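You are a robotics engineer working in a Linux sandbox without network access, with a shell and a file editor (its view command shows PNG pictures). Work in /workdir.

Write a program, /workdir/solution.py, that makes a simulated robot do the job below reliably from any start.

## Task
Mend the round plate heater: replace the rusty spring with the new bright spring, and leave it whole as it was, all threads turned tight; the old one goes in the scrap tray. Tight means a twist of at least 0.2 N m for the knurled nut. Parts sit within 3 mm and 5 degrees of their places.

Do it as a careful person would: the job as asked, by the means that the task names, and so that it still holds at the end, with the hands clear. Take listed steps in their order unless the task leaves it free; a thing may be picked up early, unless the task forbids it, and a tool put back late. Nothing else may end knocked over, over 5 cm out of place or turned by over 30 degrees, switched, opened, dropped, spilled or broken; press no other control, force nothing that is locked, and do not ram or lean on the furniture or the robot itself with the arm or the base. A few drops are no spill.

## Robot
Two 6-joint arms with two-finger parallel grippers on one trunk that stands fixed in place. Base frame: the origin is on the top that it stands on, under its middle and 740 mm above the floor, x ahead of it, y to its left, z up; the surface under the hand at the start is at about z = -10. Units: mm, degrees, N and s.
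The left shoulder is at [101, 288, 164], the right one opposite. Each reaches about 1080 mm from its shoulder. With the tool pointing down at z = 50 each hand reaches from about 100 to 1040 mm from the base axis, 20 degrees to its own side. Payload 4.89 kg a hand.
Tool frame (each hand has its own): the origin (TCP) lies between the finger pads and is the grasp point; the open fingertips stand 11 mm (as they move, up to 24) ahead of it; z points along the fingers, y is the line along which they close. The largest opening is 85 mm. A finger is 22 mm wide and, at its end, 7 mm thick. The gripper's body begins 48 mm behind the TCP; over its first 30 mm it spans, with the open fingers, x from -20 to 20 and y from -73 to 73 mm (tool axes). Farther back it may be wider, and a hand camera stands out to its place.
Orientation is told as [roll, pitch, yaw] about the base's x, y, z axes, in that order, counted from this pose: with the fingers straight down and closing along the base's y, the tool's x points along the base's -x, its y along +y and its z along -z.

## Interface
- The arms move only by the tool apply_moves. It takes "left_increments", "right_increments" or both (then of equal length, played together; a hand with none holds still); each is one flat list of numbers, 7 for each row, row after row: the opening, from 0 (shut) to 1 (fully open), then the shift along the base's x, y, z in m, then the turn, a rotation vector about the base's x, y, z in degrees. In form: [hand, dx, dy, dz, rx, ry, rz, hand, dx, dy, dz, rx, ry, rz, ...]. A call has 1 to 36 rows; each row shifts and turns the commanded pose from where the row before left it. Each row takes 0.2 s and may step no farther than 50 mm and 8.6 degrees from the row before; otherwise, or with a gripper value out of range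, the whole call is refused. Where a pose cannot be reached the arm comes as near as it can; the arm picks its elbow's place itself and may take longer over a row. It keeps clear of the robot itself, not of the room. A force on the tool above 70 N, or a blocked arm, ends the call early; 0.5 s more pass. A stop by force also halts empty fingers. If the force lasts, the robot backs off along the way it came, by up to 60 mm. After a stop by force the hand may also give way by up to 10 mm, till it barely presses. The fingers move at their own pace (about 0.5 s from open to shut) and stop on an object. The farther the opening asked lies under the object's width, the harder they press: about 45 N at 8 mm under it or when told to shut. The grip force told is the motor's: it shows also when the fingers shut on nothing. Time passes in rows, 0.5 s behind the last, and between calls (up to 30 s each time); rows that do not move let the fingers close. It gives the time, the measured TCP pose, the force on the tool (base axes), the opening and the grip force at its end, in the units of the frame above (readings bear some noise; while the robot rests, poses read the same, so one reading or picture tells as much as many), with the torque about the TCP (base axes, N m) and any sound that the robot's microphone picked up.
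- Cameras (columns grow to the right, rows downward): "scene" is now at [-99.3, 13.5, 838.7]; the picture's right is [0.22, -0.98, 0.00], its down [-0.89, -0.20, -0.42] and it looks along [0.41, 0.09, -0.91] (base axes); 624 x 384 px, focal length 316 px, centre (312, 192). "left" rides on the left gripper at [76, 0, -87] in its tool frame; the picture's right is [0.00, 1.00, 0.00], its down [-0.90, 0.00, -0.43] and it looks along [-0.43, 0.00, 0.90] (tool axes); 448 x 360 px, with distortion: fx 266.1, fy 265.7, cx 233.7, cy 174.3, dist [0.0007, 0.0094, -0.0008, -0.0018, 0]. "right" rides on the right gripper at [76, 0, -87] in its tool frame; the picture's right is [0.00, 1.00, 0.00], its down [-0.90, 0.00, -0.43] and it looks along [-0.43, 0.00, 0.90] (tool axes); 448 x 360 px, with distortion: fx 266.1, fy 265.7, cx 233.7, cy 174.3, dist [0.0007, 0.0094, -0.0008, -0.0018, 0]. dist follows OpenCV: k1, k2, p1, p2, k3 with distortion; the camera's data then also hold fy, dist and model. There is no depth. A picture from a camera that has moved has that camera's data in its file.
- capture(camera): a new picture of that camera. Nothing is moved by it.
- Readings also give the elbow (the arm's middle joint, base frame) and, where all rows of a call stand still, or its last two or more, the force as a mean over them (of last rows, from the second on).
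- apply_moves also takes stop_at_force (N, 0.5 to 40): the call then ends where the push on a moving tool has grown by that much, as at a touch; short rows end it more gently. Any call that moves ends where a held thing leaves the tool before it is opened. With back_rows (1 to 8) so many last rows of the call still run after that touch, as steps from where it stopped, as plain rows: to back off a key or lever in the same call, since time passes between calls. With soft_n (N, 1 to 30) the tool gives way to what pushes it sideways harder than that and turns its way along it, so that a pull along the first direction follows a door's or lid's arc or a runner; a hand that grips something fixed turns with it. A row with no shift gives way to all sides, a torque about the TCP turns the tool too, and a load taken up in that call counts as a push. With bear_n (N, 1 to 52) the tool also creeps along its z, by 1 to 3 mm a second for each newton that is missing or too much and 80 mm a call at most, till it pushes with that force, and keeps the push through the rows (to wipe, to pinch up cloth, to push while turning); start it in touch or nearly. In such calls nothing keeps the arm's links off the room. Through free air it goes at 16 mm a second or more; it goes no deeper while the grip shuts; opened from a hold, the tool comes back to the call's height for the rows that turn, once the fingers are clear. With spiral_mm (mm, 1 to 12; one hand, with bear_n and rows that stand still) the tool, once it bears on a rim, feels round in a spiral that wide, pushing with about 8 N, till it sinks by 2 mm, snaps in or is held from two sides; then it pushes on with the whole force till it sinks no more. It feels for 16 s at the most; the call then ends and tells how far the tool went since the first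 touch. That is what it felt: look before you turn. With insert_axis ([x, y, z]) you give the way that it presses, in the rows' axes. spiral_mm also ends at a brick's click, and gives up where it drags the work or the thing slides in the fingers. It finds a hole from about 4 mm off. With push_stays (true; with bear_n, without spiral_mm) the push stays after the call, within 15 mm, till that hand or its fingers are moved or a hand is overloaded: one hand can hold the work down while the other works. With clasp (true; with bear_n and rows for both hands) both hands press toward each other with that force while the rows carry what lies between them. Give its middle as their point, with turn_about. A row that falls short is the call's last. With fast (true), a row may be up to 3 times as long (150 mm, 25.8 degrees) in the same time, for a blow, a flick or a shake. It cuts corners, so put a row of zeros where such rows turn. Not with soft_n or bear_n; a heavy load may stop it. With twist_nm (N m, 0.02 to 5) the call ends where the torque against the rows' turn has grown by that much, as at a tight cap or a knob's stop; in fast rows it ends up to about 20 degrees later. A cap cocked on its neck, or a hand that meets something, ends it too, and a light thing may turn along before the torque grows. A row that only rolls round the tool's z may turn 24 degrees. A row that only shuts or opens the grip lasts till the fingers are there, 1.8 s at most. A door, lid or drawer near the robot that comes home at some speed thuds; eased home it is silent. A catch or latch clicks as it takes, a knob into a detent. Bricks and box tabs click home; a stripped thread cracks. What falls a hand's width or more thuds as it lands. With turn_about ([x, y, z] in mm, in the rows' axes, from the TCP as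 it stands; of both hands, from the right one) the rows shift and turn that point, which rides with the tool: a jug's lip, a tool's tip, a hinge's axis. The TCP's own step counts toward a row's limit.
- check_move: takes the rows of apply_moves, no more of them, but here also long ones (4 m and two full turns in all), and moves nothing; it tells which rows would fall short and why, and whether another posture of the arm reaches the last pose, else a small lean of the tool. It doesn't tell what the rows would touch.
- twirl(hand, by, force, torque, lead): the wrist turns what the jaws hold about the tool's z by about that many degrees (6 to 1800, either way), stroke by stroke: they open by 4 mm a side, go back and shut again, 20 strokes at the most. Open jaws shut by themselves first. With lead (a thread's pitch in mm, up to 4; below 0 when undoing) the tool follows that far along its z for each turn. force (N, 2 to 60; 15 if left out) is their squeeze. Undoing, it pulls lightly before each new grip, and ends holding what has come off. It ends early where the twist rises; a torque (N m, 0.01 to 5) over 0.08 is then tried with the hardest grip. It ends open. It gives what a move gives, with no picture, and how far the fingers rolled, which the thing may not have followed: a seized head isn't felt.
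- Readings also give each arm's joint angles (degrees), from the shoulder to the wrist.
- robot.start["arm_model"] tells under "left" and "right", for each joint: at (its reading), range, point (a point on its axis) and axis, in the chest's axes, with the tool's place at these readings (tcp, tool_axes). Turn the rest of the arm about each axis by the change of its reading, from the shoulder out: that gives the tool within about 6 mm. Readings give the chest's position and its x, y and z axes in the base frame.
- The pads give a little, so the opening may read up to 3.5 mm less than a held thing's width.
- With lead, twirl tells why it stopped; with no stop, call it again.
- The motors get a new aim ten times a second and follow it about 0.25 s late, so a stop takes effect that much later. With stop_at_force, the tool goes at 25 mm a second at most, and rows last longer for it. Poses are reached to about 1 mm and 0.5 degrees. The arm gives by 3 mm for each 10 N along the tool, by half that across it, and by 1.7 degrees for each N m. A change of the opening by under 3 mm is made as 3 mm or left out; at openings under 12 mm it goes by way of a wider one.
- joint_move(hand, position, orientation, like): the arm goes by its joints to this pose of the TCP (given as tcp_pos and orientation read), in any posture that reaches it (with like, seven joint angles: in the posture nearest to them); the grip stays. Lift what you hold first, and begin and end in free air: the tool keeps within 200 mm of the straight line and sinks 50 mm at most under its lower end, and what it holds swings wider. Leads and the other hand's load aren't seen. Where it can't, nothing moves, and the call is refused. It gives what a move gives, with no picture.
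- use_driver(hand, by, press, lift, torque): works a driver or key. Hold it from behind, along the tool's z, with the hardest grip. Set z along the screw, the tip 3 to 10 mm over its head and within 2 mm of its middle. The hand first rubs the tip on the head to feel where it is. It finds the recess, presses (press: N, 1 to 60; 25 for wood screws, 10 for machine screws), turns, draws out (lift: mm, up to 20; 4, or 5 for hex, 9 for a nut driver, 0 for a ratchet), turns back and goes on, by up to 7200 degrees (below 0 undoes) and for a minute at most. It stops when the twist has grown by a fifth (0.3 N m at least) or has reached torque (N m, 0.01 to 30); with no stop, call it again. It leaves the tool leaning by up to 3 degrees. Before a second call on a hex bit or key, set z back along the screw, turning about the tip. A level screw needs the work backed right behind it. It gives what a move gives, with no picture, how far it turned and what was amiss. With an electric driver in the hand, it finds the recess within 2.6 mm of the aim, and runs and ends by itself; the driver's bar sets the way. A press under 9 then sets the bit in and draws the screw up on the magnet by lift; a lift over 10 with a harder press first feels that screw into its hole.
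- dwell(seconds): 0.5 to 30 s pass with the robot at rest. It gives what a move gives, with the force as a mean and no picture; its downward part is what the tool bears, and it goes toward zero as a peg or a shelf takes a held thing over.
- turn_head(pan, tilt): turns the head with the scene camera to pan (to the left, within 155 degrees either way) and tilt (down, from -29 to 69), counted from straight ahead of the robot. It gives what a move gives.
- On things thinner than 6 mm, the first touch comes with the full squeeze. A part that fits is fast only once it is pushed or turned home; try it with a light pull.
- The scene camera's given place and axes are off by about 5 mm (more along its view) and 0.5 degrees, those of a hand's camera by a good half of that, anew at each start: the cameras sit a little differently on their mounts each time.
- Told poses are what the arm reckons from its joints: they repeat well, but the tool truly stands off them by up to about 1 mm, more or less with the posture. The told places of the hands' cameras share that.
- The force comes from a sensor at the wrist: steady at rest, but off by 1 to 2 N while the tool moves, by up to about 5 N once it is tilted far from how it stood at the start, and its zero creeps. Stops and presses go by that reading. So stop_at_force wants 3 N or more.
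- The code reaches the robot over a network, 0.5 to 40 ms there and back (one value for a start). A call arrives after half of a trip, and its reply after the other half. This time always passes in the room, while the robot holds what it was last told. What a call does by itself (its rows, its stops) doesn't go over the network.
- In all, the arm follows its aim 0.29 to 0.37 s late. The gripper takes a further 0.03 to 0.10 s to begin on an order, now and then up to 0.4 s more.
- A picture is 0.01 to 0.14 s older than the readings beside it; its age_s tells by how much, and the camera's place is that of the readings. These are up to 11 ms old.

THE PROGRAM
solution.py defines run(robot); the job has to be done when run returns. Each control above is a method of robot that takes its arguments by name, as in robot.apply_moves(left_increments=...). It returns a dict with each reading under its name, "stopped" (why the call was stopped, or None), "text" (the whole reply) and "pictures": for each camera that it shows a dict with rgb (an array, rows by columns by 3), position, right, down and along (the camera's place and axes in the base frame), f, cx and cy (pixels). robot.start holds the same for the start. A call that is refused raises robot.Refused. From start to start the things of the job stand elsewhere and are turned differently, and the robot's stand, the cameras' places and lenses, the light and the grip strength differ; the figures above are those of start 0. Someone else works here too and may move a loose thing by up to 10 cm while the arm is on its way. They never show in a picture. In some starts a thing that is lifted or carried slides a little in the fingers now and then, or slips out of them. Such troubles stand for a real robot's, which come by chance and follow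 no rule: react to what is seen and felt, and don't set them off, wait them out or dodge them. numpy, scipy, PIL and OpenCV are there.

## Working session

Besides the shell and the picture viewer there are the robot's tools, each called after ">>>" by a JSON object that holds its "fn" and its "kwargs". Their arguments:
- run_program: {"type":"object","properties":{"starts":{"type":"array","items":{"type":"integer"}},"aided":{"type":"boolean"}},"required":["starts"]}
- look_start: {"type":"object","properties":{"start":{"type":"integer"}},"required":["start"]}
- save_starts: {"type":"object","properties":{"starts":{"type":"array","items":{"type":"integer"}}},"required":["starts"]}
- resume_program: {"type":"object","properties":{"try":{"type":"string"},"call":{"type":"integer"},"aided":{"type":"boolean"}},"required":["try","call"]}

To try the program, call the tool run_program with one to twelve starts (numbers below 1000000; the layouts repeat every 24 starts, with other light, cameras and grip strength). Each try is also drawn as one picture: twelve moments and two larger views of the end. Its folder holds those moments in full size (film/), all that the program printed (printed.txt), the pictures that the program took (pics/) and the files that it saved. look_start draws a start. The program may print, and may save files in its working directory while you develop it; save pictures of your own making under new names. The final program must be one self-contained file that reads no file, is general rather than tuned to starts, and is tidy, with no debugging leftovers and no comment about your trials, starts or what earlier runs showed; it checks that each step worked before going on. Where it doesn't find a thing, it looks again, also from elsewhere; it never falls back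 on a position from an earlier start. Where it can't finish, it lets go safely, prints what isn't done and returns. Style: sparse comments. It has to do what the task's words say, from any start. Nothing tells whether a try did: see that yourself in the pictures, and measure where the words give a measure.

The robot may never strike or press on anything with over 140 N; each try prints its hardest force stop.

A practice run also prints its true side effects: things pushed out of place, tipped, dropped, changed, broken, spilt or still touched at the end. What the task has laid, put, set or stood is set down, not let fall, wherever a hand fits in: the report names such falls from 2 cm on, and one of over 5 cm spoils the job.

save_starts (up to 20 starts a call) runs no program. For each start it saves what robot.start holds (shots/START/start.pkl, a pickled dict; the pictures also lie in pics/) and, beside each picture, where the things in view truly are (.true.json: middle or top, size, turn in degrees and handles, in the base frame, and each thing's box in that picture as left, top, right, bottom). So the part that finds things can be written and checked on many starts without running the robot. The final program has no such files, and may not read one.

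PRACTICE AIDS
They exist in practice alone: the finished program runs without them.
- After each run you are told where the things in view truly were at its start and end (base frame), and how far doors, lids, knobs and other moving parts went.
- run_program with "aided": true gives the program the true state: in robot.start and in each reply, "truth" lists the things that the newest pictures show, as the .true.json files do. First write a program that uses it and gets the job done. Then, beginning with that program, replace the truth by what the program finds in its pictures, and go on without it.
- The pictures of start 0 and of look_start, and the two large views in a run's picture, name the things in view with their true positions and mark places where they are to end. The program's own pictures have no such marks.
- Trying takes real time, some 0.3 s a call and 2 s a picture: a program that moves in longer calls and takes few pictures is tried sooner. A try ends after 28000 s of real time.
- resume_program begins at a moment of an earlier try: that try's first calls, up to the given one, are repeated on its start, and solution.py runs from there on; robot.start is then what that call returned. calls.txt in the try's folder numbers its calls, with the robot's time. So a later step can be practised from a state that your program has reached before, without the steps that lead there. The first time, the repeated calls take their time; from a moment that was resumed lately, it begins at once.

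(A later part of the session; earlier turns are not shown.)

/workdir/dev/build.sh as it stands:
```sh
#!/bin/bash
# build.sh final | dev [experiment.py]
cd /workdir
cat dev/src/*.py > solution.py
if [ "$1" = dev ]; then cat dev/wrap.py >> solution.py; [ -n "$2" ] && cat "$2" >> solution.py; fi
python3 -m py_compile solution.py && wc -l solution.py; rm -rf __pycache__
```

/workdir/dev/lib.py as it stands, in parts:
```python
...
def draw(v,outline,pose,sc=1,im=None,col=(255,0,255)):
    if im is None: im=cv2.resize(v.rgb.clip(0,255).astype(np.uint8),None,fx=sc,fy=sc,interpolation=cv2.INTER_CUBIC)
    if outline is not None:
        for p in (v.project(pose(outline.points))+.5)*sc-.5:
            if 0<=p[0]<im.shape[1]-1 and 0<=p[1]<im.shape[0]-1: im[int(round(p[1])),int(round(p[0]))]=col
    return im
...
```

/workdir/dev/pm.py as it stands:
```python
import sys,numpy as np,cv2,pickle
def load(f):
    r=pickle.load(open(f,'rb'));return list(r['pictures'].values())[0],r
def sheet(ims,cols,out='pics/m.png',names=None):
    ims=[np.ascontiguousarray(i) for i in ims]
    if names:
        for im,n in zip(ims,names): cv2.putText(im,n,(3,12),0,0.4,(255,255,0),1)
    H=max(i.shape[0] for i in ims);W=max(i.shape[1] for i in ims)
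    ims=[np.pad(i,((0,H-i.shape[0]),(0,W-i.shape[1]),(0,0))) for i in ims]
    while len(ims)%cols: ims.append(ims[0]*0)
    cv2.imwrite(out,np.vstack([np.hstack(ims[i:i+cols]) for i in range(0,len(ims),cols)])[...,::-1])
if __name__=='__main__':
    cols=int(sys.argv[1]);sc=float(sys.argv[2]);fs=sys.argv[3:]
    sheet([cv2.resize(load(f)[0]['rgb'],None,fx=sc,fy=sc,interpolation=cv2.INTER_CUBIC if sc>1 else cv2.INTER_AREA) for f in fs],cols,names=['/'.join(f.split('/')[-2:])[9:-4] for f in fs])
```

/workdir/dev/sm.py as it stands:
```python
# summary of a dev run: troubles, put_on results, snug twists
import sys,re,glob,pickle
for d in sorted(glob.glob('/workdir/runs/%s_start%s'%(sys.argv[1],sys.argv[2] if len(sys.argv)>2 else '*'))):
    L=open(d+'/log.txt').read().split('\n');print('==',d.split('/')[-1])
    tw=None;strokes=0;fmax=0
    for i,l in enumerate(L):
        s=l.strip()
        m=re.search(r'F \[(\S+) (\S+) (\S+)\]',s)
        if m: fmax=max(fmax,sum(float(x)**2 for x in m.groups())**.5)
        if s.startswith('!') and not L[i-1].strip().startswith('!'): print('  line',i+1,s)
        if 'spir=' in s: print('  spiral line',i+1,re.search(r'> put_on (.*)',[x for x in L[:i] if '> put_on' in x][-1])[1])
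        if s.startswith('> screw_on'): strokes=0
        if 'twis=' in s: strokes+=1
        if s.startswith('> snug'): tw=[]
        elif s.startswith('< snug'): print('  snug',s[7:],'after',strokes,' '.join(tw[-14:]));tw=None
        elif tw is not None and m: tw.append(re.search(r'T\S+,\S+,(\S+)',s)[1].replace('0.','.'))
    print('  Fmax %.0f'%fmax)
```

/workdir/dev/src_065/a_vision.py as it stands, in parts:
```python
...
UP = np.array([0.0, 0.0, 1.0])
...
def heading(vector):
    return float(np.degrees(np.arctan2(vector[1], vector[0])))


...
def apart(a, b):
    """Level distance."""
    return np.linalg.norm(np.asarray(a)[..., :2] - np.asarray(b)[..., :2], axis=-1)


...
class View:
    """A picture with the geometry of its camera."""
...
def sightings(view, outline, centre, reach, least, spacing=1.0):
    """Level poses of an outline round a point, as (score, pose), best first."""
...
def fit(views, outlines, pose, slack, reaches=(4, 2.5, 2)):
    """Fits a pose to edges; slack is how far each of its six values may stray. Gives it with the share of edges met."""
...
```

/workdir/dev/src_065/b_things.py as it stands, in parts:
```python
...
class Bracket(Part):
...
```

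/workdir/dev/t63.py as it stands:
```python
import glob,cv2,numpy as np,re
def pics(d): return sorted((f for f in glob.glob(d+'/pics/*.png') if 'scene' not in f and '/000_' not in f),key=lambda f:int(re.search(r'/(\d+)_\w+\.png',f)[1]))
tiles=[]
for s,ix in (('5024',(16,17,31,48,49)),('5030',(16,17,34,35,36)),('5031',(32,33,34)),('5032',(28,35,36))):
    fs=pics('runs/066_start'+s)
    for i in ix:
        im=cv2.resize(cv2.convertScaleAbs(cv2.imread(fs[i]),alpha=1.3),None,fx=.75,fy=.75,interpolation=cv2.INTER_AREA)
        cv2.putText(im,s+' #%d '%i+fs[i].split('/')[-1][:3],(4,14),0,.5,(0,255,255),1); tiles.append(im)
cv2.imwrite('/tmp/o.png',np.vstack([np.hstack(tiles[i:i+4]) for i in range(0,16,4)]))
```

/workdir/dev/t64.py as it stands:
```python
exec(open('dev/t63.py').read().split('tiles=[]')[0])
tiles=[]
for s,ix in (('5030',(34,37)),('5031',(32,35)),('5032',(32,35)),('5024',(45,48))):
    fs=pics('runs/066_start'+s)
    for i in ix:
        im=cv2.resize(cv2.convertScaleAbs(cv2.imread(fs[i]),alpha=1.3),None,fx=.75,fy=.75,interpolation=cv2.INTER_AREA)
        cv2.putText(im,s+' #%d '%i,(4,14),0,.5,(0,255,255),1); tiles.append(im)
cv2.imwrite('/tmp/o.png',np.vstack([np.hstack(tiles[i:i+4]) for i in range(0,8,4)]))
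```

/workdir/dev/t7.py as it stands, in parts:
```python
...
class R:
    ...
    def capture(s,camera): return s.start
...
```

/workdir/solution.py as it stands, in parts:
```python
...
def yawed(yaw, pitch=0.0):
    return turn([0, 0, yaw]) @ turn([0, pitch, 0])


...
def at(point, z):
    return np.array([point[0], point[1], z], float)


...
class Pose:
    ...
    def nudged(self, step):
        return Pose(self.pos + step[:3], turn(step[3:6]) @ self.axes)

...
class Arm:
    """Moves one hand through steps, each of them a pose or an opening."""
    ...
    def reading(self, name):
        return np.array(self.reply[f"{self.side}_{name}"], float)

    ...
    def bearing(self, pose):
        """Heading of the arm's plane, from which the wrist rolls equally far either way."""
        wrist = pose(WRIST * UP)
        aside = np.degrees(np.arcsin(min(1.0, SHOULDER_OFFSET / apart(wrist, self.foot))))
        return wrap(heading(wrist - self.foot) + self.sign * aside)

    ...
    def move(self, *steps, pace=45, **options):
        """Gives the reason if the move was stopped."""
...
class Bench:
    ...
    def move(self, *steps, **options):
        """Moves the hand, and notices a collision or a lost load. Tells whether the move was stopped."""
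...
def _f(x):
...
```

```bash
cd /workdir; cmp solution.py dev/final_066.py && echo final-in-place; grep -l 'has shifted' runs/0[3-6]*/log.txt | tr '\n' ' '; grep -h -B2 'check_grip Trouble' runs/0[4-6]*/log.txt | cut -c1-120 | head -20
cat > dev/x8.py <<'EOF'
def _experiment(robot):
    arm = Arm.__new__(Arm)
    arm.robot, arm.side, arm.reply = robot, 'left', robot.start
    arm.foot, arm.sign = np.array([60., 420., 0.]), 1.0
    arm.aim, arm.opening = arm.pose, min(85, arm.width)
    truth = lambda n: [t for t in robot.r.capture(camera='left')['truth'] if t['name'].startswith(n)]
    if arm.width < 40:
        print(_f(arm.pose), arm.width, [(t['centre'], t['yaw'], t.get('tilt')) for t in truth('spring b')]); return
    over = arm.aim; nuts = truth('knurl'); print('before', [t['yaw'] for t in nuts + truth('round')])
    for t in nuts:
        p = Pose(np.add(t['centre'], (0, 0, 19))); p = Pose(p.pos, yawed(arm.bearing(p)))
        arm.move(Pose(at(p.pos, over.pos[2]), p.axes), 40); arm.move(p, pace=4, stop_at_force=5); arm.move(0)
        zero = arm.reading('ft_torque')[2]; tw = []
        for k in range(1, 12):
            arm.move(p.nudged([0, 0, 0, 0, 0, -k])); tw.append(round(float(arm.reading('ft_torque')[2] - zero), 2))
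            if tw[-1] > 0.27: break
        print('twist per degree', tw)
        arm.move(40); arm.move(Pose(at(p.pos, over.pos[2]), p.axes))
    arm.move(over, 85); print('after', [t['yaw'] for t in truth('knurl') + truth('round')])
EOF
dev/build.sh dev dev/x8.py
```

```text
final-in-place
runs/030_start3001/log.txt runs/061_start8064/log.txt   . sightings v56  [[0.31,(-315.6 68.5 134.7|111.0)]]
  . fit [v56]  [(-316.2 68.8 132.9|-9.9 L5.4),0.28]
 ! check_grip Trouble('the bracket has shifted in the fingers')
1360 solution.py
```

>>> {"fn": "resume_program", "kwargs": {"try": "066_start5031", "call": 258, "aided": true}}

```text
start 5031: the program ran to its end; ended at 453 s after 1 calls; force stops 0; side effects: heater spider is still touched; picture: runs/071_start5031/film.png
truly, at the start (base frame, mm): round plate heater middle [353.0, 52.0, 39.0], turned -59.0 degrees; bright spring middle [200.0, 191.0, 16.0], turned -139.0 degrees; bright spring middle [394.0, 24.0, 44.0], turned -59.0 degrees; spring bracket middle [337.0, 42.0, 79.0], turned -59.0 degrees; knurled nut middle [304.0, 22.0, 74.0], turned -59.0 degrees; knurled nut middle [394.0, 24.0, 74.0], turned -59.0 degrees; knurled nut middle [347.0, 101.0, 74.0], turned -59.0 degrees; scrap tray top [268.0, -135.0, 4.0], turned -85.0 degrees; leaflet middle [647.0, 106.0, 123.0], turned -87.0 degrees; scrap tray middle [268.0, -135.0, 12.0], turned -85.0 degrees; green project board middle [351.0, 63.0, 2.0], turned -85.0 degrees
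truly, at the end (base frame, mm): round plate heater middle [353.0, 53.0, 39.0], turned -59.0 degrees; bright spring middle [304.0, 22.0, 44.0], turned -140.0 degrees; bright spring middle [394.0, 25.0, 44.0], turned -59.0 degrees; bright spring middle [347.0, 102.0, 44.0], turned -59.0 degrees; spring bracket middle [350.0, 50.0, 126.0], turned -58.0 degrees; knurled nut middle [407.0, -61.0, 8.0], turned 149.0 degrees; knurled nut middle [477.0, -9.0, 8.0], turned 129.0 degrees; knurled nut middle [340.0, 173.0, 8.0], turned 135.0 degrees; rusty spring middle [267.0, -135.0, 20.0], turned -59.0 degrees; scrap tray top [268.0, -135.0, 4.0], turned -85.0 degrees; green project board middle [351.0, 63.0, 2.0], turned -85.0 degrees; scrap tray middle [268.0, -135.0, 12.0], turned -85.0 degrees; leaflet middle [647.0, 106.0, 123.0], turned -87.0 degrees; box of coloured card middle [52.0, -733.0, 30.0], turned -177.0 degrees
(361.3 57.4 149.4|31.5) 24.7 [([350.0, 50.0, 126.0], -58.0, 0)]
real 0 s, 0 calls, 0 pictures, 0 refusals
```

>>> {"fn": "resume_program", "kwargs": {"try": "066_start5029", "call": 414, "aided": true}}

```text
start 5029: the program ran to its end; ended at 779 s after 35 calls; force stops 0; side effects: none; picture: runs/072_start5029/film.png
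truly, at the start (base frame, mm): round plate heater middle [301.0, 41.0, 48.0], turned -106.0 degrees; bright spring middle [117.0, 87.0, 25.0], turned -128.0 degrees; spring bracket middle [284.0, 46.0, 87.0], turned -106.0 degrees; knurled nut middle [247.0, 57.0, 82.0], turned -106.0 degrees; knurled nut middle [309.0, -8.0, 82.0], turned -106.0 degrees; knurled nut middle [334.0, 78.0, 82.0], turned -106.0 degrees; scrap tray top [132.0, -59.0, 13.0], turned 88.0 degrees; leaflet middle [565.0, -34.0, 132.0], turned -94.0 degrees; green project board middle [270.0, 11.0, 11.0], turned -96.0 degrees
truly, at the end (base frame, mm): round plate heater middle [300.0, 43.0, 48.0], turned -106.0 degrees; bright spring middle [308.0, -5.0, 52.0], turned -106.0 degrees; bright spring middle [332.0, 81.0, 52.0], turned -106.0 degrees; spring bracket middle [283.0, 48.0, 87.0], turned -106.0 degrees; knurled nut middle [245.0, 59.0, 82.0], turned 81.0 degrees; knurled nut middle [308.0, -6.0, 82.0], turned 51.0 degrees; knurled nut middle [332.0, 81.0, 82.0], turned 81.0 degrees; rusty spring middle [131.0, -59.0, 29.0], turned -105.0 degrees; scrap tray top [131.0, -59.0, 13.0], turned 88.0 degrees; green project board middle [270.0, 11.0, 11.0], turned -96.0 degrees; scrap tray middle [131.0, -59.0, 21.0], turned 88.0 degrees; leaflet middle [565.0, -34.0, 132.0], turned -94.0 degrees
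before [81.0, 51.0, 85.0, -106.0]
twist per degree [0.37]
twist per degree [0.19, 0.15, 0.1, 0.11, 0.12, 0.08, -0.05, -0.02, 0.02, 0.0, -0.03]
twist per degree [0.25, 0.23, 0.42]
after [81.0, 51.0, 81.0, -106.0]
real 63 s, 31 calls, 0 pictures, 0 refusals
```

```bash
cd /workdir; cp dev/final_066.py solution.py; cmp solution.py runs/066_start5024/solution.py && echo same-as-tried
```

```text
same-as-tried
```

```bash
cd /workdir; cat > dev/x8.py <<'EOF'
def _experiment(robot):
    arm = Arm.__new__(Arm)
    arm.robot, arm.side, arm.reply = robot, 'left', robot.start
    arm.foot, arm.sign = np.array([60., 420., 0.]), 1.0
    arm.aim, arm.opening = arm.pose, min(85, arm.width)
    truth = lambda n: [t for t in robot.r.capture(camera='left')['truth'] if t['name'].startswith(n)]
    over = arm.aim; nuts = truth('knurl'); print('before', [t['yaw'] for t in nuts + truth('round')])
    for t in nuts:
        p = Pose(np.add(t['centre'], (0, 0, 19))); p = Pose(p.pos, yawed(arm.bearing(p) + 15))
        arm.move(Pose(at(p.pos, over.pos[2]), p.axes), 34); arm.move(p, pace=4, stop_at_force=5); arm.move(p, p)
        zero = arm.reading('ft_torque')[2]; tw = []; arm.move(0)
        for k in range(0, 25):
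            if k: arm.move(p.nudged([0, 0, 0, 0, 0, -k]))
            T = arm.reading('ft_torque')[2] - zero
            tw.append('%.2f@%s' % (T, ''.join('%d' % x['yaw'] for x in truth('knurl') if apart(x['centre'], p.pos) < 9)))
            if T > 0.4: break
        print('zero %.2f' % zero, ' '.join(tw))
        arm.move(40); arm.move(Pose(at(p.pos, over.pos[2]), p.axes))
    arm.move(over, 85); print('after', [t['yaw'] for t in truth('knurl') + truth('round')])
EOF
dev/build.sh dev dev/x8.py; python3 dev/sm.py 065 | cut -c1-200 | head -30
```

```text
1360 solution.py
== 065_start8002
  line 269 ! find Trouble('the rusty spring is not in the fingers')
  line 341 ! lift Trouble('the new spring is not in the fingers')
  spiral line 441 bracket
  snug True after 7 .10 .39 .39 .52
  line 563 ! check_heater Trouble('the knurled nut is not in the fingers')
  snug True after 7 -.04 .07 .03 -.05 .04 .22 .36 .40 .45
  line 729 ! put_on Trouble('the knurled nut is not in the fingers')
  snug True after 7 .01 .13 .21 .41 .42
  Fmax 5
== 065_start8013
  line 152 ! set_down Trouble('the knurled nut is not in the fingers')
  line 237 ! set_down Trouble('the knurled nut is not in the fingers')
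  line 301 ! set_down Trouble('the bracket is not in the fingers')
  spiral line 483 bracket
  line 530 ! put_on Trouble('the knurled nut is not in the fingers')
  line 582 ! find Trouble('the knurled nut was not found')
  snug True after 7 .02 .27 .37 .41
  snug True after 7 -.18 -.02 .21 .37 .37 .46
  snug True after 7 .05 .32 .29 .37 .44
  Fmax 8
== 065_start8044
  line 232 ! set_down Trouble('the bracket is not in the fingers')
  spiral line 464 bracket
  line 504 ! check_heater Trouble('the knurled nut is not in the fingers')
  snug True after 7 .03 .13 .09 .05 .00 -.10 .04 .23 .40 .38 .44
  line 642 ! put_on Trouble('the knurled nut is not in the fingers')
  line 686 ! find Trouble('the knurled nut was not found')
  line 698 ! lift Trouble('the knurled nut is not in the fingers')
  line 707 ! lift Trouble('the knurled nut is not in the fingers')
```

>>> {"fn": "resume_program", "kwargs": {"try": "066_start5029", "call": 414, "aided": true}}

```text
start 5029: the program ran to its end; ended at 782 s after 60 calls; force stops 0; side effects: none; picture: runs/073_start5029/film.png
truly, at the start (base frame, mm): round plate heater middle [301.0, 41.0, 48.0], turned -106.0 degrees; bright spring middle [117.0, 87.0, 25.0], turned -128.0 degrees; spring bracket middle [284.0, 46.0, 87.0], turned -106.0 degrees; knurled nut middle [247.0, 57.0, 82.0], turned -106.0 degrees; knurled nut middle [309.0, -8.0, 82.0], turned -106.0 degrees; knurled nut middle [334.0, 78.0, 82.0], turned -106.0 degrees; scrap tray top [132.0, -59.0, 13.0], turned 88.0 degrees; leaflet middle [565.0, -34.0, 132.0], turned -94.0 degrees; green project board middle [270.0, 11.0, 11.0], turned -96.0 degrees
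truly, at the end (base frame, mm): round plate heater middle [300.0, 43.0, 48.0], turned -106.0 degrees; bright spring middle [308.0, -6.0, 52.0], turned -106.0 degrees; bright spring middle [332.0, 81.0, 52.0], turned -106.0 degrees; spring bracket middle [283.0, 48.0, 87.0], turned -105.0 degrees; knurled nut middle [245.0, 59.0, 82.0], turned 81.0 degrees; knurled nut middle [308.0, -6.0, 82.0], turned 51.0 degrees; knurled nut middle [332.0, 81.0, 82.0], turned 84.0 degrees; rusty spring middle [131.0, -59.0, 29.0], turned -105.0 degrees; scrap tray top [131.0, -59.0, 13.0], turned 88.0 degrees; green project board middle [270.0, 11.0, 11.0], turned -96.0 degrees; scrap tray middle [131.0, -59.0, 21.0], turned 88.0 degrees; leaflet middle [565.0, -34.0, 132.0], turned -94.0 degrees
before [81.0, 51.0, 85.0, -106.0]
zero -0.02 -0.13@81 0.03@81 0.13@81 0.24@81 0.34@81 0.41@81
zero -0.01 0.02@51 0.42@51
zero -0.01 -0.06@84 -0.02@85 -0.04@85 -0.07@85 -0.08@85 -0.13@85 -0.10@85 -0.06@85 0.04@85 0.08@85 0.27@85 0.48@84
after [81.0, 51.0, 84.0, -106.0]
real 98 s, 36 calls, 0 pictures, 0 refusals
```

```bash
cd /workdir; cp dev/final_066.py solution.py
```

```text
(no output)
```

```bash
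cd /workdir; cat > dev/t65.py <<'EOF'
exec(open('/workdir/dev/lib.py').read())
import re
R=[]
for f in glob.glob('runs/0[3-6]*/log.txt'):
    L=open(f).read().split('\n')
    for i,l in enumerate(L):
        if '> check_grip bracket' in l and '. fit' in L[i+2]:
            m=re.search(r'L([\d.]+)\)',L[i+2]); R.append((float(m[1]) if m else 0,float(re.search(r',([\d.]+)\]$',L[i+2])[1]),float(re.search(r'\[\[([\d.]+)',L[i+1])[1])))
R=np.array(R); print(len(R),'lean',np.percentile(R[:,0],[50,75,90,95,100]),'share',np.percentile(R[:,1],[0,5,50]),'score',np.percentile(R[:,2],[0,5,50]))
def pics(d): return sorted((f for f in glob.glob(d+'/pics/*.png') if 'scene' not in f and '/000_' not in f),key=lambda f:int(re.search(r'/(\d+)_\w+\.png',f)[1]))
ims=[]
for s,ix in (('5030',(37,40)),('5031',(35,38))):
    fs=pics('runs/066_start'+s)
    for i in ix:
        j=json.load(open(fs[i][:-3]+'json')); j['rgb']=cv2.imread(fs[i])[...,::-1]; v=View(j)
        yaw=heading(v.camera.axes[:,0])-90; hand=Pose(v.camera.pos-yawed(yaw)@(-76,0,87),yawed(yaw)); e=hand.pos-23*UP
        for dz in (-2,0,2):
            S=sightings(v,Bracket.outlines[0],e+dz*UP,12,.05,2)[:1]
            p,sh=fit([v],Bracket.outlines,S[0][1],Bracket.slack,(8,4,2.5,2)); print(s,i,dz,'score %.2f'%S[0][0],'lean %.1f dz %.1f share %.2f'%(p.lean,p.pos[2]-e[2],sh),p.pos,'%.1f'%p.yaw)
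        im=draw(v,Bracket.outlines[0],p,2); ims.append(draw(v,Bracket.outlines[1],p,2,im)[100:560,240:700])
cv2.imwrite('/tmp/o.png',np.vstack([np.hstack(ims[:2]),np.hstack(ims[2:])])[...,::-1])
EOF
python3 dev/t65.py
```

```text
59 lean [0.   0.45 0.6  0.85 5.4 ] share [0.28 0.66 0.71] score [0.31 0.55 0.62]
5030 37 -2 score 0.65 lean 0.3 dz -0.9 share 0.72 [312.41  49.71 132.08] 84.0
5030 37 0 score 0.64 lean 0.3 dz -0.9 share 0.71 [312.4   49.7  132.09] 84.0
5030 37 2 score 0.53 lean 0.4 dz -1.0 share 0.72 [312.43  49.73 132.04] 83.9
5030 40 -2 score 0.17 lean 1.7 dz -1.7 share 0.19 [239.09  11.53 130.48] 114.7
5030 40 0 score 0.21 lean 1.6 dz -0.5 share 0.17 [237.08  16.58 131.75] 58.1
5030 40 2 score 0.22 lean 2.0 dz -0.5 share 0.21 [238.88  11.07 131.71] 64.0
5031 35 -2 score 0.48 lean 0.6 dz 3.5 share 0.67 [359.47  56.86 129.9 ] 91.8
5031 35 0 score 0.54 lean 0.6 dz 3.5 share 0.68 [359.48  56.88 129.87] 91.8
5031 35 2 score 0.58 lean 0.6 dz 3.5 share 0.69 [359.46  56.86 129.9 ] 91.8
5031 38 -2 score 0.09 lean 15.3 dz -11.3 share 0.12 [445.71 -18.61 115.73] 55.9
5031 38 0 score 0.10 lean 15.8 dz -6.4 share 0.12 [442.03 -23.78 120.58] 53.6
5031 38 2 score 0.09 lean 9.6 dz -5.2 share 0.10 [442.36 -26.11 121.79] 46.9
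```

```bash
cd /workdir; python3 - <<'EOF'
for s,k in (('5030',34),('5031',32)):
    L=[l.split() for l in open(f'runs/066_start{s}/calls.txt')]
    caps=[i for i,l in enumerate(L) if l[3]=='capture'][2:]
    print(s,' '.join(f'{l[0]}{l[3][:2]}({float(l[1])-float(p[1]):.1f})' for p,l in zip(L[caps[k-1]-1:],L[caps[k-1]:caps[k]+1])))
EOF
sed -i "s/(('5030',(34,37)),('5031',(32,35)),('5032',(32,35)),('5024',(45,48)))/(('5030',(31,34)),('5031',(29,32)),('5030',(32,35)),('5031',(30,33)))/" dev/t64.py; python3 dev/t64.py; cmp solution.py runs/066_start5030/solution.py && echo same-as-tried
```

```text
5030 252ca(0.1) 253ch(0.7) 254ap(1.4) 255ap(4.8) 256ap(1.6) 257ap(1.2) 258ap(2.4) 259ap(1.2) 260ap(0.8) 261ch(0.0) 262ap(2.2) 263ca(0.0)
5031 233ca(0.0) 234ch(0.7) 235ap(1.7) 236ap(4.8) 237ap(1.7) 238ap(1.2) 239ap(1.7) 240ch(0.0) 241ap(2.6) 242ca(0.0)
same-as-tried
```

View /tmp/o.png

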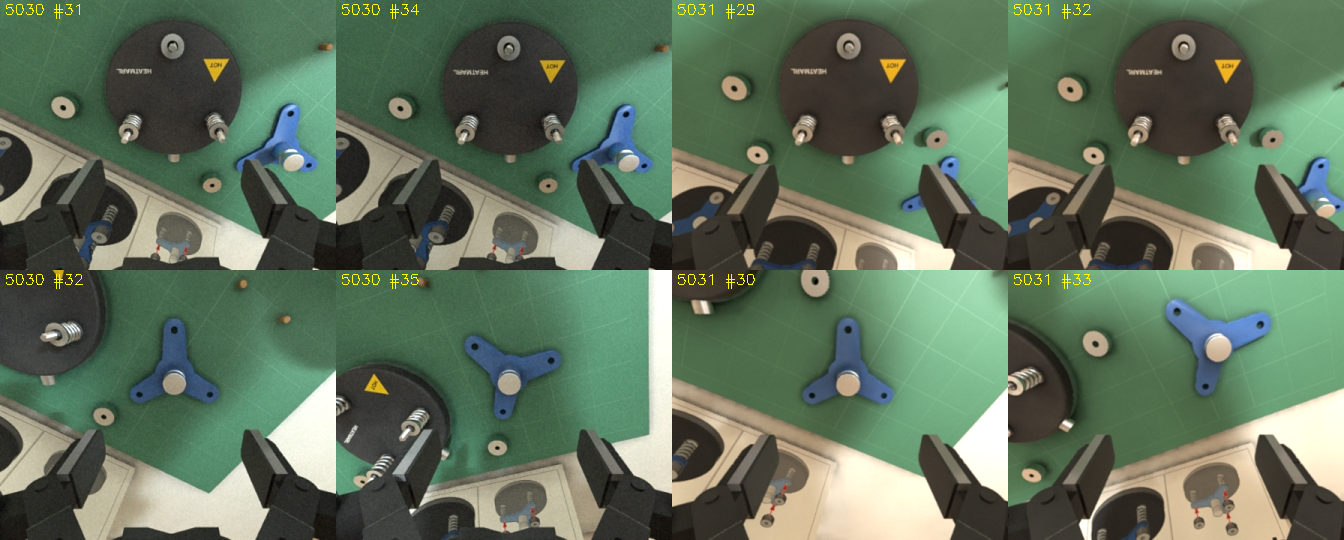

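```bash
cd /workdir; cat > solution.py <<'EOF'
def run(robot):
    s = robot.start
    print(s["stopped"], s["left_tcp_pos"], s["left_gripper_width"], [l for l in s["text"].split("\n") if "heard" in l])
EOF
```

```text
(no output)
```

>>> {"fn": "resume_program", "kwargs": {"try": "066_start5030", "call": 259}}

```text
start 5030: the program ran to its end; ended at 452 s after 0 calls; force stops 0; side effects: heater spider is still touched; picture: runs/074_start5030/film.png
truly, at the start (base frame, mm): round plate heater middle [306.0, 48.0, 46.0], turned -65.0 degrees; bright spring middle [71.0, 91.0, 14.0], turned -76.0 degrees; spring bracket middle [289.0, 41.0, 86.0], turned -65.0 degrees; knurled nut middle [254.0, 24.0, 81.0], turned -65.0 degrees; knurled nut middle [344.0, 16.0, 81.0], turned -65.0 degrees; knurled nut middle [306.0, 98.0, 81.0], turned -65.0 degrees; scrap tray top [133.0, -160.0, 11.0], turned -99.0 degrees; leaflet middle [546.0, -3.0, 130.0], turned -99.0 degrees
truly, at the end (base frame, mm): round plate heater middle [305.0, 48.0, 46.0], turned -66.0 degrees; bright spring middle [253.0, 24.0, 51.0], turned -77.0 degrees; bright spring middle [343.0, 16.0, 51.0], turned -66.0 degrees; bright spring middle [305.0, 98.0, 51.0], turned -66.0 degrees; spring bracket middle [301.0, 206.0, 133.0], turned -66.0 degrees; knurled nut middle [182.0, -11.0, 15.0], turned 96.0 degrees; knurled nut middle [368.0, -65.0, 15.0], turned 97.0 degrees; knurled nut middle [399.0, 150.0, 15.0], turned 128.0 degrees; rusty spring middle [132.0, -161.0, 27.0], turned -66.0 degrees; scrap tray top [133.0, -160.0, 11.0], turned -99.0 degrees; green project board middle [260.0, 12.0, 9.0], turned -99.0 degrees; leaflet middle [546.0, -3.0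, 130.0], turned -99.0 degrees; scrap tray middle [133.0, -160.0, 19.0], turned -99.0 degrees
None [312.3, 211.3, 156.5] 24.8 []
```

```bash
cd /workdir; cp dev/final_066.py solution.py; cmp solution.py runs/066_start5035/solution.py && echo same-as-tried; wc -l solution.py; tail -14 solution.py; grep -n '#' solution.py
```

```text
same-as-tried
1263 solution.py


def run(robot):
    mender = Mender(robot)
    steps = mender.steps
    try:
        while steps:
            mender.persist(*steps[0][1:])
            steps.pop(0)
    except Exception as trouble:  # whatever went wrong, the hand still has to let go
        print(f"Stopped because {trouble}. Not done: {'; '.join(step[0] for step in steps)}.")
    for step in (mender.free_hand, mender.let_go, mender.arm.stand_back):
        with suppress(Trouble, robot.Refused):
            step()
18:# Geometry
89:# Vision
182:        power = 2 if self.layer == "any" else 1  # a doubled angle makes light and dark edges alike
288:# The things of the job; heights count from the top of the green board
294:FINGERTIP, PAD = 24, 11  # how far the shut fingers reach ahead, and half of their width
296:RIGHTING = -25  # from this pitch the hand can give a part a quarter turn
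309:    half = 0.0  # height of the pose's origin over the foot
354:    tumbles = (0, 90, -90, 180)  # the pitches in which it may be set down, best first
387:            if pose.axes[2, 2] < 0.7:  # after a quarter turn it has to stand out below the pads
464:# The arm; a hand's axes are those of the base while it points down at yaw 0, with its camera towards -x
480:        self.mount = None  # how the camera stands off its told pose
582:# Finding things and moving among them
585:GAPS = 32, 62  # how far behind the board the fingers may go down: usually, and for a part that lies there
920:# The job
923:PLAY = 8  # between an open finger and the part
924:TIGHT = 0.4  # N m
1017:        if part is not self.bracket:  # which may need the roomiest stretch
1141:        with suppress(Trouble):  # if it shows nowhere, the tray's wall hides it
1259:    except Exception as trouble:  # whatever went wrong, the hand still has to let go
```

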